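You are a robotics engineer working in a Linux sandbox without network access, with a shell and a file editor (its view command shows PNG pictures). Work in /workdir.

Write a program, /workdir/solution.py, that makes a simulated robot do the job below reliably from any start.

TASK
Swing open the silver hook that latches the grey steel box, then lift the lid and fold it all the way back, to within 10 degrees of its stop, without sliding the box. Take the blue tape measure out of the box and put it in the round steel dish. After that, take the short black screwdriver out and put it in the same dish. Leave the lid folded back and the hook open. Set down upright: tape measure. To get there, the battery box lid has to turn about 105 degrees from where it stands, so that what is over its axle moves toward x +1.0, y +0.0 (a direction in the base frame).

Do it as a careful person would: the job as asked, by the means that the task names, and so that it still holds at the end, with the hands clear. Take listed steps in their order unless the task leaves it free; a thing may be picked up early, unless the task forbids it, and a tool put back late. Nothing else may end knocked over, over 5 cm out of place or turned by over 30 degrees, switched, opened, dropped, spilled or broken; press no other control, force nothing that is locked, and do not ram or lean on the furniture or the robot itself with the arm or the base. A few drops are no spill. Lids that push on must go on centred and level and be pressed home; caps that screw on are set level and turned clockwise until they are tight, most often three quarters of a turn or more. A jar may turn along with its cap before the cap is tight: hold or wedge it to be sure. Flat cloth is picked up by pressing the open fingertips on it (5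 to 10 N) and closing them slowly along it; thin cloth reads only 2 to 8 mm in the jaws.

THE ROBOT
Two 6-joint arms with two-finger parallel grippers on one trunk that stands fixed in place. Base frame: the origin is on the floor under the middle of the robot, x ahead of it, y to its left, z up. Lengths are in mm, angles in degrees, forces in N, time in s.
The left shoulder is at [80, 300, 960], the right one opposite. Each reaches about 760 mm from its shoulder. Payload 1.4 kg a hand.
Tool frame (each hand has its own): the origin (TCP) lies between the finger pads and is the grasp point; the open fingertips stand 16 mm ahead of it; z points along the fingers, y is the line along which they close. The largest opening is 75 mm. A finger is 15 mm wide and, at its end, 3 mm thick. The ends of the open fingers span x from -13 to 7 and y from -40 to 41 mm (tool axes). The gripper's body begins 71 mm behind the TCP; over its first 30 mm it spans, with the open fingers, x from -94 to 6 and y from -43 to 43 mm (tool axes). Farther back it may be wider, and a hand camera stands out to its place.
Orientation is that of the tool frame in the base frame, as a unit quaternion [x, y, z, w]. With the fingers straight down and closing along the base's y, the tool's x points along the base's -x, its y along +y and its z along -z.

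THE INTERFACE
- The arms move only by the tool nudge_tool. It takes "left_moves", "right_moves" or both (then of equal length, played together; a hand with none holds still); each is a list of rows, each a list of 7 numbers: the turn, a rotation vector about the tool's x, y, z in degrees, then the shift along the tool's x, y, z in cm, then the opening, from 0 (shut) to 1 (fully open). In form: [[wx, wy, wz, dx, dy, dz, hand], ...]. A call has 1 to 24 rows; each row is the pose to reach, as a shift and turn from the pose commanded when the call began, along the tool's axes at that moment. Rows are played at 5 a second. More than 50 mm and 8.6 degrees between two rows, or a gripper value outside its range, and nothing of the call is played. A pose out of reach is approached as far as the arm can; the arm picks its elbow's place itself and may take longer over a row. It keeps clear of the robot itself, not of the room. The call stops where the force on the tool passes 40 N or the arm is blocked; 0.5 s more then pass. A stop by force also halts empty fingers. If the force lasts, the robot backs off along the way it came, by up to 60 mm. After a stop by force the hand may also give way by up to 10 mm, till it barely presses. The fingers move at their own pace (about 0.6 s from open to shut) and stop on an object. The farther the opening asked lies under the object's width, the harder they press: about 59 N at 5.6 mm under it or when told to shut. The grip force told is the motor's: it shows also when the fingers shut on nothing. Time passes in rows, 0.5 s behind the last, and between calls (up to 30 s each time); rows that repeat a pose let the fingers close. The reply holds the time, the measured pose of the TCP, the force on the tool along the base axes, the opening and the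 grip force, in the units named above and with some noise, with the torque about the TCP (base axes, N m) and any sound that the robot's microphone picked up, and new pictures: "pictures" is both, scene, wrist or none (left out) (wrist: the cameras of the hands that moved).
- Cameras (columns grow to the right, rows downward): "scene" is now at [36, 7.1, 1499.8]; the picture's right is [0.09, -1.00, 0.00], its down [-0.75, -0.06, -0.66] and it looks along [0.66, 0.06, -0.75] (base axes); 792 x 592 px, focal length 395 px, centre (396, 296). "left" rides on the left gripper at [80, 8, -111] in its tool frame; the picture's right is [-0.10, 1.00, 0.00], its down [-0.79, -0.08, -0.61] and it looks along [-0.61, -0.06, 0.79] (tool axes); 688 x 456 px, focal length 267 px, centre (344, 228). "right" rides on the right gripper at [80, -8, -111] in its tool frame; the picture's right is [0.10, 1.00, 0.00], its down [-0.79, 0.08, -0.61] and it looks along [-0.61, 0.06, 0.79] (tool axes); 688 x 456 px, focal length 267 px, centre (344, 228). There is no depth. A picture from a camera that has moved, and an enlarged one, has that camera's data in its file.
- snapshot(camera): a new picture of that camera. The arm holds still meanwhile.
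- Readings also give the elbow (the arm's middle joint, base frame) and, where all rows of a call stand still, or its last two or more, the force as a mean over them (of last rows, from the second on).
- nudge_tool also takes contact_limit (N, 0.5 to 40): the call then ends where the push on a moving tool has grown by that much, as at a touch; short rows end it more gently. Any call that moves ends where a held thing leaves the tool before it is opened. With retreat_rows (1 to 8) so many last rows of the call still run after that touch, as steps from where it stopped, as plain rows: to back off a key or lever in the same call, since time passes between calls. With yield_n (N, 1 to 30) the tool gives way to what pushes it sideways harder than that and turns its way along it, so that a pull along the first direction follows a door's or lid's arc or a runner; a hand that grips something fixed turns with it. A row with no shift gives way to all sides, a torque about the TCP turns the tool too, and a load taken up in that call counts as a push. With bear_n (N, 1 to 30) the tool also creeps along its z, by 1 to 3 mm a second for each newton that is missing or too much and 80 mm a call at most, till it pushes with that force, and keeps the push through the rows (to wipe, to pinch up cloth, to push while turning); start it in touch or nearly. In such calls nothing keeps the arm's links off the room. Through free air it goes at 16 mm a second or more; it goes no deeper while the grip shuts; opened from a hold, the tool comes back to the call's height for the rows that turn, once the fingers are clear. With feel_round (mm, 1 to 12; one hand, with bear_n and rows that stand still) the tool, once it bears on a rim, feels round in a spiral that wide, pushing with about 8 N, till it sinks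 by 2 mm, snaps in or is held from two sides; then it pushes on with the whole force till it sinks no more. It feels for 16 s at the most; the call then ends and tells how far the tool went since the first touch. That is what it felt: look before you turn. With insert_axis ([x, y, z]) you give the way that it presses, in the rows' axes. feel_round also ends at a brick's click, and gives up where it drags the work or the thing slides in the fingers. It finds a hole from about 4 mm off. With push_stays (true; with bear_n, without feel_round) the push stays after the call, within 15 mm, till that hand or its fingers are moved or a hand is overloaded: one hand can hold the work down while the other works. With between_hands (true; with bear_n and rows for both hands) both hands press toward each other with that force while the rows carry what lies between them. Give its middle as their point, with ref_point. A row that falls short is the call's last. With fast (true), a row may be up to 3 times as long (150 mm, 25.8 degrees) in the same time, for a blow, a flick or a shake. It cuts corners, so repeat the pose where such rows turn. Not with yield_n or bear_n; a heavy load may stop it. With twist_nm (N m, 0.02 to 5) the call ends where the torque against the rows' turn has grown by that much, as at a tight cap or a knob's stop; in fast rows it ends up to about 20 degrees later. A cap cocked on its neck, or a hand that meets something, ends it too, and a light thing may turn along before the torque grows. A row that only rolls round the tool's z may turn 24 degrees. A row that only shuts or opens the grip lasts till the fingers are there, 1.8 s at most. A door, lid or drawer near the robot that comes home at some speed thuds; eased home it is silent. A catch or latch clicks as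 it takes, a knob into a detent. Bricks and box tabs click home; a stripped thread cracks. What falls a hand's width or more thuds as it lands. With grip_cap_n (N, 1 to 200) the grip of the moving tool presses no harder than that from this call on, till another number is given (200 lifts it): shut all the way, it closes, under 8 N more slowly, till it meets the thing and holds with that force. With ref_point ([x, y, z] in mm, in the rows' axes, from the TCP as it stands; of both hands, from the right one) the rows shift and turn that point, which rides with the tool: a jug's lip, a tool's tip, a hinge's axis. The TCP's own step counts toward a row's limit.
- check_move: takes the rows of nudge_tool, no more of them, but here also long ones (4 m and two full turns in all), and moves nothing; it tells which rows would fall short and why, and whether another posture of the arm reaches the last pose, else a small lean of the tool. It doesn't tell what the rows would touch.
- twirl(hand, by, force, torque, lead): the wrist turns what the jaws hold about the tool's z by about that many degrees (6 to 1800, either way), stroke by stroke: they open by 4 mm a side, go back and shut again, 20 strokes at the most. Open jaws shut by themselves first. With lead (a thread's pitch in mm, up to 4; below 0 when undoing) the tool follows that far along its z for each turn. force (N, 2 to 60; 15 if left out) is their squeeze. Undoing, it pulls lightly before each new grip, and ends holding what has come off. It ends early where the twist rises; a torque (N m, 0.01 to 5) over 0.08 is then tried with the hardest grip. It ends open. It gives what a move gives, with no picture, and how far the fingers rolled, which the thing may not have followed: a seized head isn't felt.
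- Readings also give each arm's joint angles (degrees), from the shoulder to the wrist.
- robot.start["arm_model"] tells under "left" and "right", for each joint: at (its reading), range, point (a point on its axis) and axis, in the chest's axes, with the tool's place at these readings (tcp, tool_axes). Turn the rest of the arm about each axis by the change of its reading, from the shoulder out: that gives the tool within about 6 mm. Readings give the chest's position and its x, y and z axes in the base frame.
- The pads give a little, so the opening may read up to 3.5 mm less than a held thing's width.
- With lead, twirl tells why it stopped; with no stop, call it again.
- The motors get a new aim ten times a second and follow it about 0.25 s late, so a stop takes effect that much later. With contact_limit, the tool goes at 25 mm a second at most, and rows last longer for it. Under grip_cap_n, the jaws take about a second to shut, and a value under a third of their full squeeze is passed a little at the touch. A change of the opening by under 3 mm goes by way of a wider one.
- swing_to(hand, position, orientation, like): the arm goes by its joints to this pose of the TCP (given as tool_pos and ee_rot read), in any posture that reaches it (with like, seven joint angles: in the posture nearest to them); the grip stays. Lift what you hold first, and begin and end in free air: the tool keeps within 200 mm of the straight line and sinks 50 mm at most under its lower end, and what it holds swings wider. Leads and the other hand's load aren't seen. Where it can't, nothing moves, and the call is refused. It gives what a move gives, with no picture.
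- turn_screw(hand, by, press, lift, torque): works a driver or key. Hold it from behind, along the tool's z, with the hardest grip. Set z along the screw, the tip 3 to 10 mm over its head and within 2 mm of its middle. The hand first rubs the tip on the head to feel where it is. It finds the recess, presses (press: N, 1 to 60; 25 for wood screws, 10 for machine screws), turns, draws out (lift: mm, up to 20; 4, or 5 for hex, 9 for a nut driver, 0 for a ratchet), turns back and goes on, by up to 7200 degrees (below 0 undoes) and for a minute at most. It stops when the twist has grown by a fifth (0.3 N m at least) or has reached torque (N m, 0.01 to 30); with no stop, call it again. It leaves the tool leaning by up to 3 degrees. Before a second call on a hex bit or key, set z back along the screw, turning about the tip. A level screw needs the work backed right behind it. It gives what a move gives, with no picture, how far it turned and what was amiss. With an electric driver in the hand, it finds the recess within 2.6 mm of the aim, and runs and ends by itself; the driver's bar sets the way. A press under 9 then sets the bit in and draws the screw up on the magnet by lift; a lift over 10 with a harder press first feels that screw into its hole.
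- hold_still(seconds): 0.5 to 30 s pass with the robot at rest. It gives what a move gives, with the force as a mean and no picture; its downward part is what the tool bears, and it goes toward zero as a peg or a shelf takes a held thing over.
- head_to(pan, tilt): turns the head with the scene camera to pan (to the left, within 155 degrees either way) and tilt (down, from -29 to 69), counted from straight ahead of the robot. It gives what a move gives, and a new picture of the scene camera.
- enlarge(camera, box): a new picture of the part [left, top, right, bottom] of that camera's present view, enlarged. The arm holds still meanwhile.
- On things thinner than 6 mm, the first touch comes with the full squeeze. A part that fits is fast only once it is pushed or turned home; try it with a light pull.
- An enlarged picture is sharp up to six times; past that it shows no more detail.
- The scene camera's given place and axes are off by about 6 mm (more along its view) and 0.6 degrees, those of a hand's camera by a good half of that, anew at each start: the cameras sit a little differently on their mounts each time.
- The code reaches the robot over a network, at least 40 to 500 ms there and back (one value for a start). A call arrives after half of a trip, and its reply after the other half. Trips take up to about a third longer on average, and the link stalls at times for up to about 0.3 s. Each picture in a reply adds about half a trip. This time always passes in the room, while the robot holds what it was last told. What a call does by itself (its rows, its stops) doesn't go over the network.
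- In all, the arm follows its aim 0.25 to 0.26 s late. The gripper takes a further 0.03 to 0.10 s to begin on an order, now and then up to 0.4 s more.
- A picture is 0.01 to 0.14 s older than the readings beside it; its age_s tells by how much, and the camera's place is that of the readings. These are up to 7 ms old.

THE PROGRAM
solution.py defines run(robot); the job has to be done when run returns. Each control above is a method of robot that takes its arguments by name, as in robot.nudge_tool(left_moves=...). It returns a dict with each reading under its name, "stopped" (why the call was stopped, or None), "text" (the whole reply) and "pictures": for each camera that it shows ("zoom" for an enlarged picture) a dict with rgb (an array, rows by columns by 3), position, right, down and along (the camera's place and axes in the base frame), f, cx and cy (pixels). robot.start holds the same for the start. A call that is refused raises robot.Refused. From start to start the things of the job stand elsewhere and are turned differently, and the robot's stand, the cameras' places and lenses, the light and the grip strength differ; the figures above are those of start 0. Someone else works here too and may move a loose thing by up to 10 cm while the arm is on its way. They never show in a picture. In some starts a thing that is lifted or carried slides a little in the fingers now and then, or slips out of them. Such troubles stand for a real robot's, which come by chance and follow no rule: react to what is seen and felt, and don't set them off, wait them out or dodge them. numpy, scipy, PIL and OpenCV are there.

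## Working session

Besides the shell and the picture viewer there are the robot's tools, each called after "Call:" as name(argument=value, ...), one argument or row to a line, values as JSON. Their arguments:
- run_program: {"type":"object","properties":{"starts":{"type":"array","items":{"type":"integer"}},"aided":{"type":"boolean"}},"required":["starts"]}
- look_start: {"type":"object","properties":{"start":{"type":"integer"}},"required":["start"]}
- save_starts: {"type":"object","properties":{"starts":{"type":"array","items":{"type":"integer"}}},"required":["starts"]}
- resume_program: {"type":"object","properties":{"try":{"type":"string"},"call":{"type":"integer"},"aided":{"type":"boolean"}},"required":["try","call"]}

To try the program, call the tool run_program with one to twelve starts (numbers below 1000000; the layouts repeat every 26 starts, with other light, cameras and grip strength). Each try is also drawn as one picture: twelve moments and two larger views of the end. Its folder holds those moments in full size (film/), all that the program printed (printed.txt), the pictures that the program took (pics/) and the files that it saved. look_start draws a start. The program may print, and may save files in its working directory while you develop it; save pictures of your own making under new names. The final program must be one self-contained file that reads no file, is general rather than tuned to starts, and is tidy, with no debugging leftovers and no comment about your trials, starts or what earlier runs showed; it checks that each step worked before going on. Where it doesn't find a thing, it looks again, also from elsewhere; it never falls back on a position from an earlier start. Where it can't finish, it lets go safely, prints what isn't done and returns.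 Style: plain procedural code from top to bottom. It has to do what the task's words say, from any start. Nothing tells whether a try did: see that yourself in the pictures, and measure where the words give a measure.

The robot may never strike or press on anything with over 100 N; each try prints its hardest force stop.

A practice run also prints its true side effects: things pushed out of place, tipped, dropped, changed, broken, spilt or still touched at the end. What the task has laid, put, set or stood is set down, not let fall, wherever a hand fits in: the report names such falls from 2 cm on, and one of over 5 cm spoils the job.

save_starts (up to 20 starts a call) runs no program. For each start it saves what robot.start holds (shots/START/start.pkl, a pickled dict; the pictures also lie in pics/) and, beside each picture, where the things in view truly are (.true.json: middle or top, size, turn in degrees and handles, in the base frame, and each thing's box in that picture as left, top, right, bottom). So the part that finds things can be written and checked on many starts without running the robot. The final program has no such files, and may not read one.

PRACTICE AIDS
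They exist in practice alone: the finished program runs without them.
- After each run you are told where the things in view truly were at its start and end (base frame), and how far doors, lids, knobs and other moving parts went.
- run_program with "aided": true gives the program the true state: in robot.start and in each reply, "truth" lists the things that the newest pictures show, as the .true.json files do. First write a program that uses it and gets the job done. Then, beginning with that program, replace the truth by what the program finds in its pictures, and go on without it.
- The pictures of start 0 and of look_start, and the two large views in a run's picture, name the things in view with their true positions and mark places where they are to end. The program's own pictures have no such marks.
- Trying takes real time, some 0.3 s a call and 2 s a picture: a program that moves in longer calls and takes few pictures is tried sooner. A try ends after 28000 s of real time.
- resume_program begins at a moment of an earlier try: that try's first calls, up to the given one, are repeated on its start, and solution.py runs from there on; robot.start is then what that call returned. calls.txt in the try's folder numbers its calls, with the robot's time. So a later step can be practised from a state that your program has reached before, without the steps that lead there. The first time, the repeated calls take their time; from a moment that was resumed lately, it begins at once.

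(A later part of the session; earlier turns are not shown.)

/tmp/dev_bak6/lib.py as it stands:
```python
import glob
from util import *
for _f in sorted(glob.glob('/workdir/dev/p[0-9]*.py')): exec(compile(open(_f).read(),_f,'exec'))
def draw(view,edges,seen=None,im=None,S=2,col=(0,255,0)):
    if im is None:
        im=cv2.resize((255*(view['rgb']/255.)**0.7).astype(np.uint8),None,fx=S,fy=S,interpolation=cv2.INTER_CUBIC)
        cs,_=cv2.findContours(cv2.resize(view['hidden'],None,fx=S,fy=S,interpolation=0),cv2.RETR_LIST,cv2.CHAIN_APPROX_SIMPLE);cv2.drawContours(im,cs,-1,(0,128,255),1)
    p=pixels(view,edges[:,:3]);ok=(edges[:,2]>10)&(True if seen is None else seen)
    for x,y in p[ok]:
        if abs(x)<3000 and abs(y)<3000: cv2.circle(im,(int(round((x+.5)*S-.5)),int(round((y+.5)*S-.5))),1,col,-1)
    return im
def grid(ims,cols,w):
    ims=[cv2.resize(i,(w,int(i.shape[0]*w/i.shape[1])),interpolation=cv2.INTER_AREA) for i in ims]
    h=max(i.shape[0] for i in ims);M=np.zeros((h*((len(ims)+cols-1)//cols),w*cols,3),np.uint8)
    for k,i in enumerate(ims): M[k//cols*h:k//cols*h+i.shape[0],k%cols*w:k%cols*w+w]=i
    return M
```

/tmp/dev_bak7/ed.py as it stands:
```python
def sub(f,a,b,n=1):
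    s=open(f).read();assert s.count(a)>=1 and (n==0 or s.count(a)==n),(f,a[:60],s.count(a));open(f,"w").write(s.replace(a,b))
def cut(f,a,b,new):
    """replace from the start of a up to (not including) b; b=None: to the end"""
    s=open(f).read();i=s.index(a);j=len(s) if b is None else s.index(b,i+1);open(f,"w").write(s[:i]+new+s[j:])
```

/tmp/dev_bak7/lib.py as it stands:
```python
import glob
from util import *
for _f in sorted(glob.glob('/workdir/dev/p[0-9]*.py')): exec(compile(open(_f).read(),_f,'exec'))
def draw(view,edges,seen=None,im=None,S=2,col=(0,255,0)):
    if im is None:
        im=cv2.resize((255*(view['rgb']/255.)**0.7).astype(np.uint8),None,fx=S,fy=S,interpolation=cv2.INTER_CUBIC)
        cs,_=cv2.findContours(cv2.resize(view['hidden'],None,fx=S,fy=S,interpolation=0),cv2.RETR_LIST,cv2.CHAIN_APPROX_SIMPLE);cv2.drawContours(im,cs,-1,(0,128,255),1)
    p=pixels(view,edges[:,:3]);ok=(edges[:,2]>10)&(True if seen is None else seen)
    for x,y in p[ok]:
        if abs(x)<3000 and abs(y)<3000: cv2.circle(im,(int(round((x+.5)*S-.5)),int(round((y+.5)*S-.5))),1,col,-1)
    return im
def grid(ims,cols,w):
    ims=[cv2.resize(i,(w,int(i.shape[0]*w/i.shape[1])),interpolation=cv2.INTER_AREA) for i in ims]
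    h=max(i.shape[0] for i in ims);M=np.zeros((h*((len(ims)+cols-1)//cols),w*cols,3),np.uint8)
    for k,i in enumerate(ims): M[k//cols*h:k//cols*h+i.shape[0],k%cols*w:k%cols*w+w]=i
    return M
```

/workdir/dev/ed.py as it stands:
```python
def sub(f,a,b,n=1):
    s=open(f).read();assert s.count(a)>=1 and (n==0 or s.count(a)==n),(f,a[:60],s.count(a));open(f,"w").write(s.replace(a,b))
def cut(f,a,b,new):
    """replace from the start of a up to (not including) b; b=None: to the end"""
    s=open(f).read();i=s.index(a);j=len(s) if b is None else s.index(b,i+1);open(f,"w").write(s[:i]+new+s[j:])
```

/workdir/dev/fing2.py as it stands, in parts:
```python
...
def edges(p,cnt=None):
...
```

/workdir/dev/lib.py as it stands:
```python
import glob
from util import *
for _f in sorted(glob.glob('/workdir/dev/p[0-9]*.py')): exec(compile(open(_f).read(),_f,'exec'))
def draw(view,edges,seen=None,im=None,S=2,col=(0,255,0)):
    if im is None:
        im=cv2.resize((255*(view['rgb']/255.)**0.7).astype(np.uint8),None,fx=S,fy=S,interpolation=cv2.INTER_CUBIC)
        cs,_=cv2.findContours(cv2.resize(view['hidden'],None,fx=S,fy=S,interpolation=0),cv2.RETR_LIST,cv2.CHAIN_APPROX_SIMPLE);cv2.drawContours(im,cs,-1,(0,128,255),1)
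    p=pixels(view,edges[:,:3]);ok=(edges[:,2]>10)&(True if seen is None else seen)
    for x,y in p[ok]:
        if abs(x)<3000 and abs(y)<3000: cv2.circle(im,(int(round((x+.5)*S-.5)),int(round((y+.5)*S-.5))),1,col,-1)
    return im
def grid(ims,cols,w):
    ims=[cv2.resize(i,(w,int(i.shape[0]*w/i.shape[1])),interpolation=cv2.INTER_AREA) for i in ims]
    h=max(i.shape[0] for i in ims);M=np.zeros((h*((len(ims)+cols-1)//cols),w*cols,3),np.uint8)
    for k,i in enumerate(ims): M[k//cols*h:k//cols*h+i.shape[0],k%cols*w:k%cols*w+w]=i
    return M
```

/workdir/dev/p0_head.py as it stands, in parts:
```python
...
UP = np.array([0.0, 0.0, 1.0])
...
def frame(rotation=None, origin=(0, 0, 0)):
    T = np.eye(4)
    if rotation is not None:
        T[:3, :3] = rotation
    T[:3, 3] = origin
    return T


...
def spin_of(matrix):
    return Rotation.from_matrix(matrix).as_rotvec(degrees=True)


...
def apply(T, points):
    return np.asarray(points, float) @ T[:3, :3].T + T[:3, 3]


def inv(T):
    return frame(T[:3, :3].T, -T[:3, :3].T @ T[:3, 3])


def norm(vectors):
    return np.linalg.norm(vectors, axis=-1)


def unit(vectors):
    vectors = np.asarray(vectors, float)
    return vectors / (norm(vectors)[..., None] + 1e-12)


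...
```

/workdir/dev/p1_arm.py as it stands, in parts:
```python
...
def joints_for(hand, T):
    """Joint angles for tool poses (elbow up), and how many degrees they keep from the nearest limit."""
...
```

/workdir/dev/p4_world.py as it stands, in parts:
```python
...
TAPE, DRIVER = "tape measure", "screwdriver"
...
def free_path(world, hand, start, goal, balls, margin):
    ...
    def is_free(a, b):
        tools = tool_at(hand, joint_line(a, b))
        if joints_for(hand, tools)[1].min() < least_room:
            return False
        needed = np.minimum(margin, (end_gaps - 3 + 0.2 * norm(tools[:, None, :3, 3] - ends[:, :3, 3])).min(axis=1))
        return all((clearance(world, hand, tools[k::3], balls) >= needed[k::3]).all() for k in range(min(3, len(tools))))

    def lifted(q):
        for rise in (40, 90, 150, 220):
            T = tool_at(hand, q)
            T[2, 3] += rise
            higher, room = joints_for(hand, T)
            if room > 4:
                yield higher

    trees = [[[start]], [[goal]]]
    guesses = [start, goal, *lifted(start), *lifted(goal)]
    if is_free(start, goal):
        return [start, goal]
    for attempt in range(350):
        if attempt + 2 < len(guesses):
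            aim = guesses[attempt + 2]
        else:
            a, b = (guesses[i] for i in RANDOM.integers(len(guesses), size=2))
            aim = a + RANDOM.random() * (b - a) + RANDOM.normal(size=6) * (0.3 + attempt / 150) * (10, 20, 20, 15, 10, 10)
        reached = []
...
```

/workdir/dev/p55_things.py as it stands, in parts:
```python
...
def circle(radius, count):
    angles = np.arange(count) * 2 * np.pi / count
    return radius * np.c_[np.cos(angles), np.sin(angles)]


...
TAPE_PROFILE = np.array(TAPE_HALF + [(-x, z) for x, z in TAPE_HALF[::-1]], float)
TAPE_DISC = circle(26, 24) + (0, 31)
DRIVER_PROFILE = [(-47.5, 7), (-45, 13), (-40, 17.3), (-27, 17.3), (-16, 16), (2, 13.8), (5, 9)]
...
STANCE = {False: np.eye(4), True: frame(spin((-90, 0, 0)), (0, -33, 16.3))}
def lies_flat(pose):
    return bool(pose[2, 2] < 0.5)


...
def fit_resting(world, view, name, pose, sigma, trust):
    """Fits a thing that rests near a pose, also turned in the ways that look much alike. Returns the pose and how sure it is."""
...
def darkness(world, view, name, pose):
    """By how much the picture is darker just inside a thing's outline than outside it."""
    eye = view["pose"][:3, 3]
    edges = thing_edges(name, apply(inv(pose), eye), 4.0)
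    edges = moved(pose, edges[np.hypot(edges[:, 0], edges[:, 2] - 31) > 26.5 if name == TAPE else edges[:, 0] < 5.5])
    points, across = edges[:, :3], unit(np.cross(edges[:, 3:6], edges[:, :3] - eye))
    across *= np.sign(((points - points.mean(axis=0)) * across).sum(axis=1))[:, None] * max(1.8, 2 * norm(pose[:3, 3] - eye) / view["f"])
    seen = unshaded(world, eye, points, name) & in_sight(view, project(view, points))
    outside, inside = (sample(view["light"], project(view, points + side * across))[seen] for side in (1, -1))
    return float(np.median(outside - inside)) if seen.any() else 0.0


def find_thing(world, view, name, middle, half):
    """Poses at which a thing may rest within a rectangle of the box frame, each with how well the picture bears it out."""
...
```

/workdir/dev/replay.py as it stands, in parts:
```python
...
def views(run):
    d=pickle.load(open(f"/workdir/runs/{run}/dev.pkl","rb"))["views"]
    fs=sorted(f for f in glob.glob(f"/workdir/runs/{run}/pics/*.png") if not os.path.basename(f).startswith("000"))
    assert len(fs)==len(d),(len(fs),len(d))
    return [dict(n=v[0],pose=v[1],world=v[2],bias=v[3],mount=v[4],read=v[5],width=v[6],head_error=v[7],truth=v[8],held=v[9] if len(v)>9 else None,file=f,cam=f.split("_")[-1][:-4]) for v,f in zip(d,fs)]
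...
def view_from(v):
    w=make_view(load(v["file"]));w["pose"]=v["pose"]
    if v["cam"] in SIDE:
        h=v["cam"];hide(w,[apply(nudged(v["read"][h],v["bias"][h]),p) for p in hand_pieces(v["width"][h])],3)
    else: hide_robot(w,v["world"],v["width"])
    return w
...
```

View /workdir/pics/flat.png

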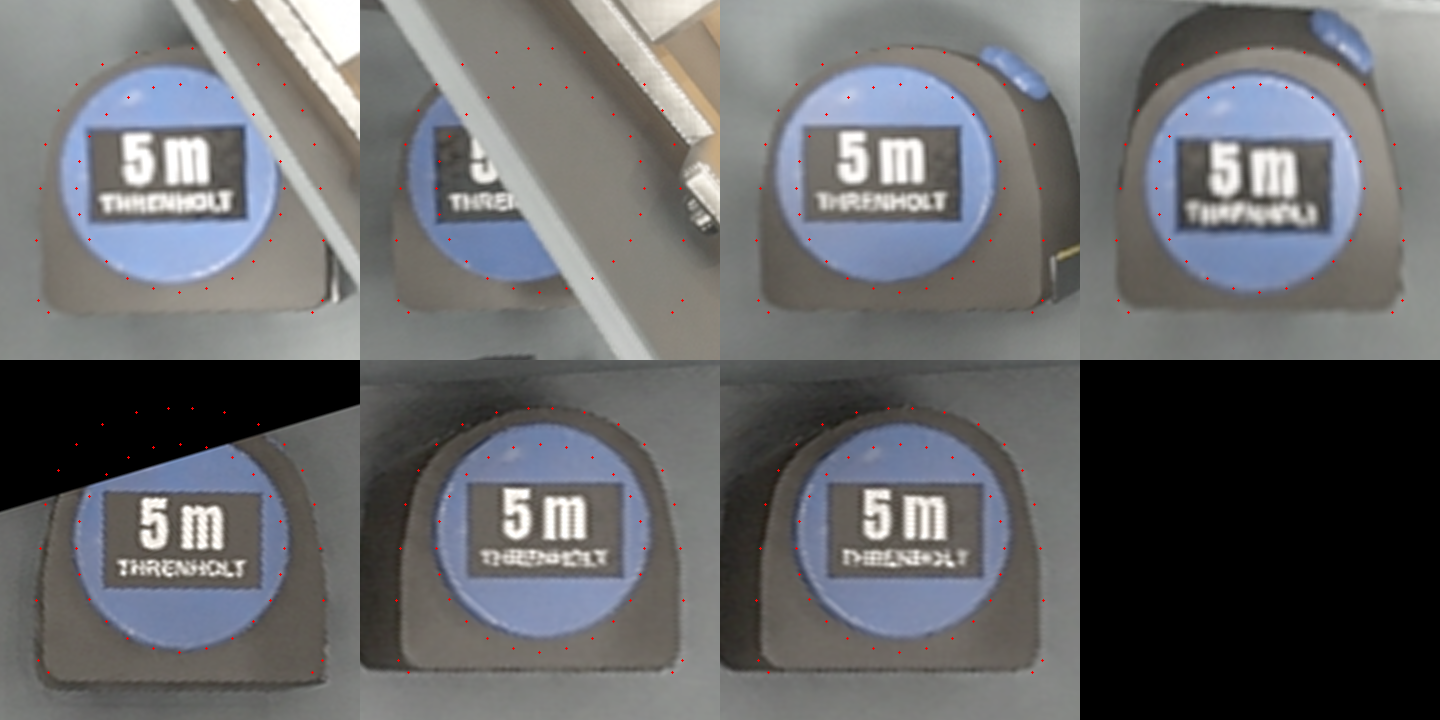

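```bash
cd /workdir/dev; cat > t_disc.py <<'EOF'
from replay import *
import sys
rows=[]
for run in sys.argv[1:]:
    V=views(run)
    for v in V:
        world=v["world"]
        if TAPE not in world["things"] or world["lid"]<90 or v["cam"]=="scene" or v["held"] and any(v["held"].values()): continue
        t=[t for t in v["truth"] or [] if t["name"]=="tape measure"]
        if not t: continue
        t=t[0]
        if norm(np.array(t["centre"][:2])-apply(world["things"][TAPE],(0,0,33))[:2])>12: continue
        w=view_from(v)
        P,sure=fit_resting(world,w,TAPE,world["things"][TAPE],[3,2,2,1],4)
        look=unit(apply(inv(P),w["pose"][:3,3])-(0,0,33))
        if sure>0: rows.append((abs(look[1])>0.35,lies_flat(P),sure,darkness(world,w,TAPE,P),norm(apply(P,(0,0,33))[:2]-t["centre"][:2])))
R=np.array(rows,float)
for f in (0,1):
  for d in (0,1):
    m=(R[:,0]==d)&(R[:,1]==f)
    if m.any(): print("flat",f,"disc seen",d,"n",m.sum(),"sure %.3f min %.2f"%(R[m,2].mean(),R[m,2].min()),"dark %.2f"%np.median(R[m,3]),"err %.2f"%R[m,4].mean())
EOF
R="$(cd ../runs; ls -d 020_* | tr '\n' ' ') 023_start136 024_start5 024_start46"
python t_disc.py $R
python - <<'EOF'
from ed import *
f="p55_things.py"
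sub(f,"TAPE_DISC = circle(26, 24) + (0, 31)","TAPE_DISC = circle(27, 24) + (0, 34.5)")
sub(f,"np.hypot(edges[:, 0], edges[:, 2] - 31) > 26.5","norm(edges[:, [0, 2]] - TAPE_DISC.mean(axis=0)) > 27.5")
EOF
python t_disc.py $R
```

```text
flat 0 disc seen 0 n 49 sure 0.777 min 0.09 dark 0.34 err 7.25
flat 0 disc seen 1 n 20 sure 0.830 min 0.71 dark 0.63 err 6.51
flat 1 disc seen 1 n 4 sure 0.792 min 0.76 dark 0.17 err 4.80
flat 0 disc seen 0 n 49 sure 0.793 min 0.06 dark 0.35 err 7.25
flat 0 disc seen 1 n 20 sure 0.826 min 0.72 dark 0.63 err 6.61
flat 1 disc seen 1 n 4 sure 0.824 min 0.70 dark 0.16 err 4.44
```

```bash
cd /workdir/dev; cat > t_stance.py <<'EOF'
from replay import *
import sys
for run in sys.argv[1:]:
    V=views(run)
    drop=[int(l[1:].split()[0]) for l in open(f"/workdir/runs/{run}/log.txt") if "DROP" in l or "left the tool" in l][0]
    for v in V:
        world=v["world"]
        if v["n"]<drop or TAPE in world["things"] or v["cam"]=="scene" or any(v["held"].values()): continue
        w=view_from(v)
        f=find_thing(world,w,TAPE,(-0,-70),(95,110))
        out=[]
        for x in sorted(f,key=lambda x:-x["score"])[:3]:
            S=inv(world["box"])@x["pose"]@inv(STANCE[lies_flat(x["pose"])])
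            out.append("%s%.2f(%d,%d,%d)"%("F" if lies_flat(x["pose"]) else "U",x["score"],S[0,3],S[1,3],spin_of(S[:3,:3])[2]))
        if out: print(run[4:],v["n"],v["cam"],*out,flush=True)
EOF
(python t_stance.py 024_start39 > o1.txt &); python t_stance.py 024_start29 020_start136 024_start43; sleep 20; cat o1.txt
```

```text
start29 111 right F0.72(-52,-93,82) F0.56(-52,-93,87) U0.47(-45,-107,171)
start29 114 right F0.86(-52,-87,91) F0.74(-52,-87,89)
start29 120 right F0.71(-59,-92,88)
start136 96 zoom F1.43(-34,-67,107)
start136 100 zoom F1.44(-30,-65,103)
start136 102 zoom F1.44(-34,-67,107)
start136 106 right F1.30(-35,-59,107) U-0.02(-53,-74,19)
start136 116 right F1.21(-36,-62,106) F1.02(-37,-61,97)
start136 130 right F1.21(-34,-67,104)
start43 93 zoom U0.66(73,-148,57)
start39 97 zoom F0.98(48,-62,-92) F0.98(49,-62,-92)
start39 101 zoom F1.25(52,-58,-92) U1.17(35,-58,86) F1.14(51,-58,-93)
start39 103 zoom F0.92(50,-62,-92) F0.91(49,-62,-92)
start39 108 left F1.35(44,-50,-92) F1.34(44,-50,-93) F1.33(44,-50,-93)
start39 115 zoom F0.96(48,-62,-92) F0.93(49,-62,-92)
start39 119 zoom F1.18(52,-58,-91) F1.13(52,-58,-94)
start39 121 zoom F0.94(49,-63,-92) F0.94(49,-63,-92)
start39 126 left F1.42(50,-61,-93) F1.42(50,-61,-93) U1.04(35,-60,85)
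start39 151 zoom F0.93(48,-62,-92) F0.90(49,-62,-92)
start39 155 zoom F1.14(51,-58,-93) U1.14(34,-58,86) F1.13(52,-58,-93)
start39 157 zoom F0.94(49,-62,-92) F0.94(50,-62,-92)
start39 162 left F1.44(50,-61,-92) F1.44(50,-61,-92) U0.94(35,-60,86)
start39 181 zoom F1.02(48,-62,-92) F1.01(49,-62,-92)
start39 185 zoom F1.21(52,-58,-91) F1.17(51,-58,-93)
start39 187 zoom F0.99(49,-62,-92) F0.98(49,-62,-92)
start39 192 left F1.42(49,-63,-92) F1.42(49,-63,-92) U1.04(35,-62,86)
start39 195 left F1.36(50,-61,-95) F1.35(50,-61,-93) F1.35(50,-61,-93)
start39 202 zoom F0.95(48,-62,-92) F0.93(49,-62,-92)
start39 206 zoom F1.18(52,-58,-91) F0.80(52,-57,-94)
start39 208 zoom F0.95(49,-62,-92) F0.93(50,-62,-92)
start39 213 left F1.42(49,-62,-93) F1.40(49,-62,-93) U1.01(35,-61,86)
start39 216 left F1.36(50,-61,-93) F1.36(50,-61,-93) F1.36(50,-60,-93)
```

```bash
cd /workdir/dev; python - <<'EOF'
from ed import *
f="p4_world.py"
cut(f,"    def lifted(q):","    if is_free(start, goal):",'''    higher, room = joints_for(hand, np.array([frame(None, rise * UP) @ end for rise in (40, 80, 120, 170, 220) for end in ends]))
    trees, guesses = [[[start]], [[goal]]], [start, goal, *higher[room > 4]]
''')
EOF
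cat p1_arm.py p2_vis.py p3_box.py p50_scene.py
```

```text
# ---------------------------------------------------------------- the arms' kinematics and shape

BASE_Y, BASE_X, SHOULDER_R, SHOULDER_Z = 300.0, 60.0, 20.0, 960.0
UPPER_ARM, FOREARM, FOREARM_BEND, WRIST_LINK = 264.0, np.hypot(245.0, 60.0), np.arctan2(60.0, 245.0), 74.0
WRIST_IN_TOOL = np.array([-44.0, 0.0, -166.3])
JOINT_LOW = np.array([-148.0, -88.0, 2.0, -88.0, 2.0, -118.0])
JOINT_HIGH = np.array([173.0, 118.0, 175.0, 88.0, 178.0, 118.0])


def arm_chain(hand, joints):
    """Shoulder, elbow, wrist pitch joint and wrist centre, and the tool's pose, for rows of joint angles."""
    q = np.radians(np.asarray(joints, float))
    side = SIDE[hand]
    heading = -side * q[..., 0]
    zero = np.zeros_like(heading)
    out = np.stack([np.cos(heading), np.sin(heading), zero], axis=-1)
    across = np.stack([-np.sin(heading), np.cos(heading), zero], axis=-1)

    def leaning(angle):
        return np.sin(angle)[..., None] * out + np.cos(angle)[..., None] * UP

    shoulder = np.array([BASE_X, side * BASE_Y, SHOULDER_Z]) + SHOULDER_R * out
    elbow = shoulder + UPPER_ARM * leaning(q[..., 1])
    pitch_joint = elbow + FOREARM * leaning(q[..., 1] + q[..., 2] - FOREARM_BEND)
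    pitch = q[..., 1] + q[..., 2] + q[..., 3]
    wrist = pitch_joint + WRIST_LINK * leaning(pitch)
    yaw, roll = (side * (q[..., 4] - np.pi / 2))[..., None], (-side * q[..., 5])[..., None]
    z = np.cos(yaw) * leaning(pitch) + np.sin(yaw) * across
    x = leaning(pitch + np.pi / 2)
    x = np.cos(roll) * x + np.sin(roll) * np.cross(z, x)
    T = np.zeros(heading.shape + (4, 4))
    T[..., :3, :3] = np.stack([x, np.cross(z, x), z], axis=-1)
    T[..., :3, 3] = wrist - T[..., :3, :3] @ WRIST_IN_TOOL
    T[..., 3, 3] = 1
    return np.stack([shoulder, elbow, pitch_joint, wrist], axis=-2), T


def tool_at(hand, joints):
    return arm_chain(hand, joints)[1]


def joints_for(hand, T):
    """Joint angles for tool poses (elbow up), and how many degrees they keep from the nearest limit."""
    side = SIDE[hand]
    x, z = T[..., :3, 0], T[..., :3, 2]
    wrist = T[..., :3, 3] + T[..., :3, :3] @ WRIST_IN_TOOL - (BASE_X, side * BASE_Y, SHOULDER_Z)
    heading = np.arctan2(wrist[..., 1], wrist[..., 0])
    zero = np.zeros_like(heading)
    out = np.stack([np.cos(heading), np.sin(heading), zero], axis=-1)
    across = np.stack([-np.sin(heading), np.cos(heading), zero], axis=-1)
    pitch = wrap(np.arctan2((z * out).sum(axis=-1), z[..., 2]) - 2.0, 2 * np.pi) + 2.0
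    yaw = np.arcsin(np.clip((z * across).sum(axis=-1), -1, 1))
    level_x = np.cos(pitch)[..., None] * out - np.sin(pitch)[..., None] * UP
    roll = np.arctan2((x * np.cross(z, level_x)).sum(axis=-1), (x * level_x).sum(axis=-1))
    r = np.hypot(wrist[..., 0], wrist[..., 1]) - SHOULDER_R - WRIST_LINK * np.sin(pitch)
    h = wrist[..., 2] - WRIST_LINK * np.cos(pitch)
    cosine = (r * r + h * h - UPPER_ARM ** 2 - FOREARM ** 2) / (2 * UPPER_ARM * FOREARM)
    bend = np.arccos(np.clip(cosine, -1, 1))
    lift = np.arctan2(r, h) - np.arctan2(FOREARM * np.sin(bend), UPPER_ARM + FOREARM * np.cos(bend))
    elbow = bend + FOREARM_BEND
    q = np.degrees(np.stack([-side * heading, lift, elbow, pitch - lift - elbow, side * yaw + np.pi / 2, -side * roll], axis=-1))
    room = np.minimum(q - JOINT_LOW, JOINT_HIGH - q).min(axis=-1)
    room = np.minimum(room, np.where(cosine < 1, np.degrees(bend) - 12, -12 - 100 * (cosine - 1)))
    room = np.minimum(room, 70 - np.degrees(np.abs(yaw)))
    return q, np.minimum(room, (np.hypot(wrist[..., 0], wrist[..., 1]) - 90) / 3)


# Cuts through a finger: z, its far end in x, and its thickness.
FINGER_CUTS = [(16, -9, 3), (0, -21, 5), (-13, -35, 7), (-30, -58, 15), (-38, -92, 19), (-47, -92, 22), (-68, -92, 24)]


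def corners_of(low, high):
    return np.array([(x, y, z) for x in (low[0], high[0]) for y in (low[1], high[1]) for z in (low[2], high[2])], float)


def hand_pieces(opening):
    """Convex pieces of the gripper in its tool frame."""
    pieces = [corners_of((-94, -44, -90), (7, 44, -60)), corners_of((-74, -30, -200), (-14, 30, -90))]
    for side in (1, -1):
        cuts = [[(x, side * (opening / 2 + y), z) for x in (far, 7) for y in (0, thick)] for z, far, thick in FINGER_CUTS]
        pieces += [np.array(a + b, float) for a, b in zip(cuts, cuts[1:])]
    return pieces


def camera_mount(hand):
    """The nominal pose of a hand's camera in its tool frame."""
    side = SIDE[hand]
    right, along = np.array([-0.0976 * side, 0.9952, 0.0]), np.array([-0.6091, -0.0597 * side, 0.7909])
    axes = Rotation.from_matrix(np.array([right, np.cross(along, right), along]).T).as_matrix()
    return frame(axes, (80.4, 7.9 * side, -110.7))


# ---------------------------------------------------------------- fitting edges to pictures

STEP, WARM_LEFT, LINE = 0, 1, 2


def make_view(picture):
    """A picture with its camera's pose and the channels in which edges are sought."""
    rgb = picture["rgb"].astype(np.float32)
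    log = np.log(cv2.GaussianBlur(rgb, (0, 0), 0.8) + 25.0)
    axes = np.array([picture["right"], picture["down"], picture["along"]], float).T
    return {
        "rgb": rgb,
        "light": log.mean(axis=2),
        "warm": log[..., 0] - log[..., 2],
        "pose": frame(Rotation.from_matrix(axes).as_matrix(), picture["position"]),
        "f": float(picture["f"]),
        "centre": np.array([picture["cx"], picture["cy"]], float) - 0.5,
        "hidden": np.zeros(rgb.shape[:2], np.uint8),
    }


def coarser(view, focal_length):
    """The view reduced to a focal length, if it is finer than that."""
    scale = focal_length / view["f"]
    if scale >= 1:
        return view
    small = {key: cv2.resize(view[key], None, fx=scale, fy=scale, interpolation=cv2.INTER_AREA) for key in ("rgb", "light", "warm", "hidden")}
    small.update({key: cv2.GaussianBlur(small[key], (0, 0), 0.8 * np.sqrt(1 - scale ** 2)) for key in ("light", "warm")})
    return dict(view, **small, f=focal_length, centre=(view["centre"] + 0.5) * scale - 0.5)


def pixels(view, local):
    """Pixels of points that are given in the camera's own axes."""
    return view["f"] * local[..., :2] / np.maximum(local[..., 2:], 1.0) + view["centre"]


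def project(view, points):
    return pixels(view, apply(inv(view["pose"]), points))


def on_plane(view, pix, height):
    """Where the rays through some pixels meet a level plane."""
    pix = np.asarray(pix, float)
    rays = np.concatenate([(pix - view["centre"]) / view["f"], np.ones(pix.shape[:-1] + (1,))], axis=-1)
    rays = rays @ view["pose"][:3, :3].T
    eye = view["pose"][:3, 3]
    return eye + rays * ((height - eye[2]) / np.minimum(rays[..., 2], -1e-3))[..., None]


def sample(image, pix):
    pix = np.asarray(pix, np.float32)
    flat = pix.reshape(-1, 2)
    flat = np.pad(flat, ((0, -len(flat) % 512 + 512), (0, 0))).reshape(-1, 512, 2)
    values = cv2.remap(image, flat, None, cv2.INTER_LINEAR, borderMode=cv2.BORDER_REPLICATE)
    return values.reshape((-1,) + image.shape[2:])[:pix.size // 2].reshape(pix.shape[:-1] + image.shape[2:])


def in_sight(view, pix):
    height, width = view["hidden"].shape
    inside = (pix[..., 0] > 2) & (pix[..., 0] < width - 3) & (pix[..., 1] > 2) & (pix[..., 1] < height - 3)
    return inside & (sample(view["hidden"], pix) == 0)


def outline(corners, kind, spacing, closed=False):
    """Samples along a polygon, as rows of place, direction and kind of edge."""
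    corners = np.array(corners, float)
    ends = np.roll(corners, -1, axis=0) if closed else corners[1:]
    rows = []
    for a, b in zip(corners, ends):
        count = max(1, int(round(norm(b - a) / spacing)))
        for share in (np.arange(count) + 0.5) / count:
            rows.append(np.r_[a + share * (b - a), unit(b - a), kind])
    return np.array(rows)


def moved(T, edges):
    return np.hstack([apply(T, edges[:, :3]), edges[:, 3:6] @ T[:3, :3].T, edges[:, 6:]])


def shaded(eye, points, blocks):
    """Which points lie behind one of the blocks (frame, low corner, high corner)."""
    behind = np.zeros(len(points), bool)
    for T, low, high in blocks:
        start = apply(inv(T), eye)
        way = apply(inv(T), points) - start + 1e-9
        a, b = (np.add(low, 0.3) - start) / way, (np.subtract(high, 0.3) - start) / way
        enter, leave = np.minimum(a, b).max(axis=1), np.maximum(a, b).min(axis=1)
        behind |= (enter < leave) & (enter < 1) & (leave > 0)
    return behind


def edge_response(view, pix, normals, kinds, reach):
    """How much each place across the expected edges looks like such an edge (0 to 1)."""
    offsets = np.arange(-reach - 2, reach + 3)
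    across = pix[:, None] + offsets[None, :, None] * normals[:, None]
    light, warm = sample(view["light"], across), sample(view["warm"], across)
    d_light, d_warm = light[:, 3:-1] - light[:, 1:-3], warm[:, 3:-1] - warm[:, 1:-3]
    strength = np.hypot(d_light, d_warm)
    gate = np.clip((warm[:, 4:] - warm[:, :-4]) / 0.2, 0, 1)
    line = np.abs(light[:, 2:-2] - (light[:, 4:] + light[:, :-4]) / 2) - np.abs(light[:, 4:] - light[:, :-4]) / 2
    kinds = kinds[:, None]
    strength = np.where(kinds == WARM_LEFT, strength * gate, np.where(kinds == LINE, 2 * np.maximum(line, 0), strength))
    strength = np.maximum(strength - 0.015, 0)
    return strength / (strength + 0.08) * in_sight(view, across[:, 2:-2])


def linearise(view, model, x, sigma):
    """Visible edge samples of a model, and how they shift across themselves with its parameters."""
    edges, seen = model(x, True)
    pix = pixels(view, edges[:, :3])
    seen = seen & (edges[:, 2] > 20) & in_sight(view, pix)
    edges, pix = edges[seen], pix[seen]
    along = unit(pixels(view, edges[:, :3] + edges[:, 3:6]) - pix)
    normals = np.stack([along[:, 1], -along[:, 0]], axis=1)
    slopes = np.zeros((len(pix), len(x)))
    for i, step in enumerate(np.diag(sigma * 0.01)):
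        shifted = pixels(view, model(x + step, False)[0][seen, :3])
        slopes[:, i] = ((shifted - pix) * normals).sum(axis=1) * 100
    return pix, normals, edges[:, 6], slopes


def search_edges(view, model, x, mean, sigma, ceiling):
    """Coarse stage of a fit: a shrinking random search over the edge responses, which count up to a ceiling."""
    pix, normals, kinds, slopes = linearise(view, model, x, sigma)
    if len(pix) < 8:
        return x
    spread = np.median(norm(slopes))
    reach = int(np.clip(3.5 * spread, 6, 90))
    response = edge_response(view, pix, normals, kinds, reach)
    response = response / np.maximum(ndimage.maximum_filter1d(response, 5, axis=1), ceiling)
    rows = np.arange(len(pix))[None]
    offset = (x - mean) / sigma
    best = np.zeros((1, len(x)))
    for scale in (1.0, 0.5, 0.3, 0.15, 0.08, 0.04):
        width = max(0.8, 0.3 * scale * spread)
        table = ndimage.gaussian_filter1d(ndimage.maximum_filter1d(response, int(width) * 2 + 1, axis=1), width * 0.7, axis=1)
        table = np.pad(table - 0.7 * table.mean(axis=1, keepdims=True), ((0, 0), (1, 1)))
        count = 500 * len(x)
        tries = best[RANDOM.integers(len(best), size=count)] + RANDOM.normal(size=(count, len(x))) * scale
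        tries = np.vstack([best, tries])
        places = np.clip(np.rint(tries @ slopes.T).astype(int) + reach + 1, 0, 2 * reach + 2)
        score = table[rows, places].mean(axis=1) - 0.004 * ((tries + offset) ** 2).sum(axis=1)
        best = tries[np.argsort(-score)[:40]]
    return x + best[0] * sigma


def fit_edges(view, model, mean, sigma, search=2, ceiling=1.0):
    """Parameters at which a model's edges lie on the picture's.

    model(x, with_visibility) gives edge samples in the camera's axes and which of them can be seen.
    Returns the parameters, the share of the samples that found an edge, their number and the
    parameters' standard errors.
    """
    mean, sigma = np.array(mean, float), np.array(sigma, float)
    x = mean.copy()
    for _ in range(search):
        x = search_edges(view, model, x, mean, sigma, ceiling)
    for width in (2.5, 2.0, 1.5, 1.2, 1.0):
        pix, normals, kinds, slopes = linearise(view, model, x, sigma)
        if len(pix) < 8:
            return x, 0.0, len(pix), sigma
        response = edge_response(view, pix, normals, kinds, 7)
        rows = np.arange(len(pix))
        peaks = (response[:, 1:-1] >= response[:, :-2]) & (response[:, 1:-1] >= response[:, 2:])
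        at = (response[:, 1:-1] * peaks * np.exp(-0.5 * (np.arange(-6, 7) / (2 * width)) ** 2)).argmax(axis=1) + 1
        a, b, c = (response[rows, at + k] / (1.0 - response[rows, at + k]) for k in (-1, 0, 1))
        miss = at - 7 + np.clip(0.5 * (a - c) / np.minimum(a - 2 * b + c, -1e-6), -0.5, 0.5)
        weight = response[rows, at] * peaks[rows, at - 1] / (1 + (miss / width) ** 2) ** 2
        normal = (slopes.T * weight) @ slopes / 2 + np.eye(len(x))
        x = x + sigma * np.linalg.solve(normal, (slopes.T * weight) @ miss / 2 - (x - mean) / sigma)
    found = (np.abs(miss) < 1.5) & (response[rows, at] > 0.15) & peaks[rows, at - 1]
    return x, float(found.mean()), len(pix), sigma * np.sqrt(np.diag(np.linalg.inv(normal)))


def best_fit(view, model, mean, sigma):
    """The best of some fits that weigh faint edges differently."""
    def worth(fit):
        return fit[1] * min(fit[2] / 60, 1) - 0.006 * norm((fit[0] - mean) / sigma) ** 2

    fits = []
    for ceiling in (0.3, 1.0, 0.3, 0.5):
        fits.append(fit_edges(view, model, mean, sigma, ceiling=ceiling))
        if worth(fits[-1]) > 0.94:
            break
    return max(fits, key=worth)

# ---------------------------------------------------------------- what the box looks like

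def rectangle(axis, level, low, high):
    """Corners of a rectangle that lies square to one axis."""
    return [np.insert(np.array(c, float), axis, level) for c in (low, (low[0], high[1]), high, (high[0], low[1]))]


def walls(low, high):
    return [((-100, -195, low), (-97, 195, high)), ((97, -195, low), (100, 195, high)),
            ((-100, -195, low), (100, -192, high)), ((-100, 192, low), (100, 195, high))]


def box_blocks(lid_angle):
    """The box as blocks (frame, low corner, high corner) that hide what lies behind them."""
    if lid_angle == 0:
        return [(np.eye(4), (-100, -195, TABLE), (100, 195, LID_TOP)), (np.eye(4), (-120, 60, 899), (-100, 130, 902))]
    body = walls(TABLE, RIM) + [((-100, -195, TABLE), (100, 195, BOX_FLOOR))]
    lid = walls(884, LID_TOP) + [((-100, -195, 905), (100, 195, LID_TOP))]
    return [(np.eye(4), *block) for block in body] + [(lid_frame(lid_angle), *block) for block in lid]


def lid_edges(angle):
    rings = [rectangle(2, 884, (-100, -195), (100, 195)), rectangle(2, 905, (-97, -192), (97, 192)), rectangle(2, LID_TOP, (-100, -195), (100, 195))]
    lip = outline([(-101, 60, 900), (-120, 60, 900), (-120, 130, 900), (-101, 130, 900)], STEP, 6)
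    return moved(lid_frame(angle), np.vstack([outline(ring, STEP, 10, True) for ring in rings] + [lip]))


def box_edges(lid_angle):
    """Edge samples of the box, with its lid shut or open."""
    parts = [outline(rectangle(2, TABLE, (-100, -195), (100, 195)), WARM_LEFT, 8, True),
             outline(rectangle(0, -100.4, (55, 809), (165, 839)), WARM_LEFT, 5, True)]
    for u, v in ((-100, -195), (-100, 195), (100, -195), (100, 195)):
        parts.append(outline([(u, v, TABLE + 3), (u, v, RIM - 3)], STEP, 6))
    if lid_angle == 0:
        parts.append(outline(rectangle(2, RIM + 0.7, (-100, -195), (100, 195)), LINE, 9, True))
        parts.append(outline(rectangle(2, LID_TOP, (-100, -195), (100, 195)), STEP, 8, True))
        parts.append(outline([(-101, 60, 902), (-120, 60, 902), (-120, 130, 902), (-101, 130, 902)], STEP, 6))
    else:
        parts += [outline(rectangle(2, RIM, (-u, -v), (u, v)), STEP, 8, True) for u, v in ((100, 195), (97, 192))]
        parts += [outline(rectangle(2, BOX_FLOOR, (-97, -192), (97, 192)), STEP, 10, True), lid_edges(lid_angle)]
    return np.vstack(parts)


HOOK_PLATE = [(-13, 848), (-13, 904), (7, 904), (7, 897.5), (-5.5, 897.5), (-5.5, 862), (7, 862), (7, 848)]
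HOOK_TAB = [(-13.3, 877), (-13.3, 897), (-8.3, 897), (-8.3, 877)]
HOOK_PARTS = [((-109, -13, 848), (-103, -5.5, 904)), ((-109, -13, 897.5), (-103, 7, 904)), ((-109, -13, 848), (-103, 7, 862)),
              ((-124, -13.3, 877), (-108, -8.3, 897))]


def hook_edges():
    """Edge samples of the shut hook."""
    parts = []
    for corners, front, back in ((HOOK_PLATE, -109, -103), (HOOK_TAB, -124, -109)):
        parts += [outline([(u, v, z) for v, z in corners], STEP, 3, True) for u in (front, back)]
        parts += [outline([(front, v, z), (back, v, z)], STEP, 3) for v, z in corners]
    return np.vstack(parts)


def nudged(T, x):
    """A pose turned about its own origin by x[:3] and shifted by x[3:]."""
    return frame(spin(x[:3]) @ T[:3, :3], T[:3, 3] + x[3:])


def finger_edges(opening):
    """The fingers' outline as their own camera sees it, in the tool frame."""
    parts = []
    for side in (1, -1):
        back = [(6.8, side * (opening / 2 + y), z) for y, z in ((2.4, 13.3), (4.7, 0.3), (7.0, -12.7), (21.7, -46.7))]
        pad = [(x, side * (opening / 2 + 0.8), z) for x, z in ((-10.6, 13.3), (-20.2, 2.3), (-27.7, -9.7), (-35.6, -21.7))]
        tip = [(5.8, side * (opening / 2 + y), 15.8) for y in (1.0, 2.8)]
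        parts += [outline(back, STEP, 3), outline(pad, STEP, 3), outline(tip, STEP, 0.5)]
    return np.vstack(parts)


def hide(view, pieces, margin):
    """Marks the pixels that some convex pieces cover."""
    to_camera = inv(view["pose"])
    for piece in pieces:
        local = apply(to_camera, piece)
        if (local[:, 2] > 15).sum() > 2:
            hull = cv2.convexHull(np.clip(pixels(view, local[local[:, 2] > 15]), -8000, 8000).astype(np.int32))
            cv2.fillConvexPoly(view["hidden"], hull, 1)
            cv2.polylines(view["hidden"], [hull], True, 1, 2 * margin)


# ---------------------------------------------------------------- finding things from the head

def hide_robot(view, world, openings):
    """Marks the pixels of a head picture that the robot's own parts cover."""
    star = 1.05 * unit(np.vstack([np.eye(3), -np.eye(3), corners_of((-1, -1, -1), (1, 1, 1))]))
    pieces = [corners_of(*TRUNK_BLOCKS[0])]
    for hand, joints in world["joints"].items():
        chain, tool = arm_chain(hand, joints)
        centres, radii = arm_balls(hand, joints)
        pieces += [np.vstack([a + 52 * star, b + 52 * star]) for a, b in zip(chain, chain[1:])]
        pieces += [centre + radius * star for centre, radius in zip(centres, radii)]
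        pieces += [apply(tool, piece) for piece in hand_pieces(openings[hand])]
        pieces.append(apply(tool, np.vstack([(85, 0, -120) + 25 * star, (-20, 0, -122) + 10 * star])))
    hide(view, pieces, max(2, int(view["f"] / 120)))


def top_view(view, height, centre, half, cell):
    """The picture's channels laid onto a level plane: rows run along x, columns along y."""
    steps = np.arange(-half, half + cell, cell)
    x, y = np.meshgrid(centre[0] + steps, centre[1] + steps, indexing="ij")
    pix = project(view, np.stack([x, y, np.full_like(x, height)], axis=-1))
    return x, y, sample(view["light"], pix), sample(view["warm"], pix), in_sight(view, pix)


def peaks_of(score, count, apart):
    tops = np.argwhere(score == ndimage.maximum_filter(score, apart))
    return tops[np.argsort(-score[tuple(tops.T)])[:count]]


def lid_guesses(view):
    """Places and turns at which a plain rectangle as large as the shut lid shows."""
    cell = 5.0
    x, y, light, warm, seen = top_view(view, LID_TOP, (250, 0), 1000, cell)
    slopes = [[cv2.Sobel(channel, cv2.CV_32F, dy, dx, ksize=3) / 4 for channel in (light, warm)] for dx, dy in ((1, 0), (0, 1))]
    slopes = np.array(slopes) * seen
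    busy = np.sqrt((slopes ** 2).sum(axis=(0, 1)))
    busy = np.where(seen, busy / (busy + 0.06), 0.3).astype(np.float32)
    offsets = np.stack(np.meshgrid(*[np.arange(-46, 47) * cell] * 2, indexing="ij"), axis=-1)
    turns = np.arange(0, 180, 5.0)
    scores = []
    for turn in np.radians(turns):
        axes = np.array([[np.cos(turn), np.sin(turn)], [-np.sin(turn), np.cos(turn)]])
        beyond = np.abs(offsets @ axes.T) - (100, 195)
        inside = (beyond.max(axis=-1) < -14).astype(np.float32)
        score = -cv2.filter2D(busy, -1, inside / inside.sum())
        for k in (0, 1):
            edge = np.hypot(*np.tensordot(axes[k], slopes, 1)).astype(np.float32)
            edge = cv2.dilate(edge / (edge + 0.15), np.ones((3, 3), np.uint8))
            border = ((np.abs(beyond[..., k]) < 3) & (beyond[..., 1 - k] < 0)).astype(np.float32)
            score += 0.5 * cv2.filter2D(edge, -1, border / border.sum())
        scores.append(score)
    return [(x[i, j], y[i, j], turns[k]) for k, i, j in peaks_of(np.array(scores), 5, 11)]


def fit_box_from_head(view, place, lid_angle=0, camera_doubt=1.0, fit=best_fit):
    """The box's place near a guessed one, the camera's true pose, the share of the edges found, and their number."""
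    edges, blocks = box_edges(lid_angle), box_blocks(lid_angle)

    def cameras(x):
        box = flat_frame(*x[:3])
        return box, inv(box) @ nudged(view["pose"], x[3:])

    def model(x, with_visibility):
        camera = cameras(x)[1]
        return moved(inv(camera), edges), with_visibility and ~shaded(camera[:3, 3], edges[:, :3], blocks)

    x, share, count, _ = fit(view, model, np.r_[place, np.zeros(6)], np.r_[10, 10, 3, camera_doubt * np.repeat([0.5, 4], 3)])
    return x[:3], nudged(view["pose"], x[3:]), share, count


def find_box(view):
    """Fits of the shut box, the best first: place, true camera pose, share of the edges found, their number."""
    fits = [fit_box_from_head(view, (x, y, turn + flip), fit=fit_edges) for x, y, turn in lid_guesses(view)[:3] for flip in (0, -180)]
    return sorted(fits, key=lambda fit: -(fit[2] - 0.5) * fit[3])
```

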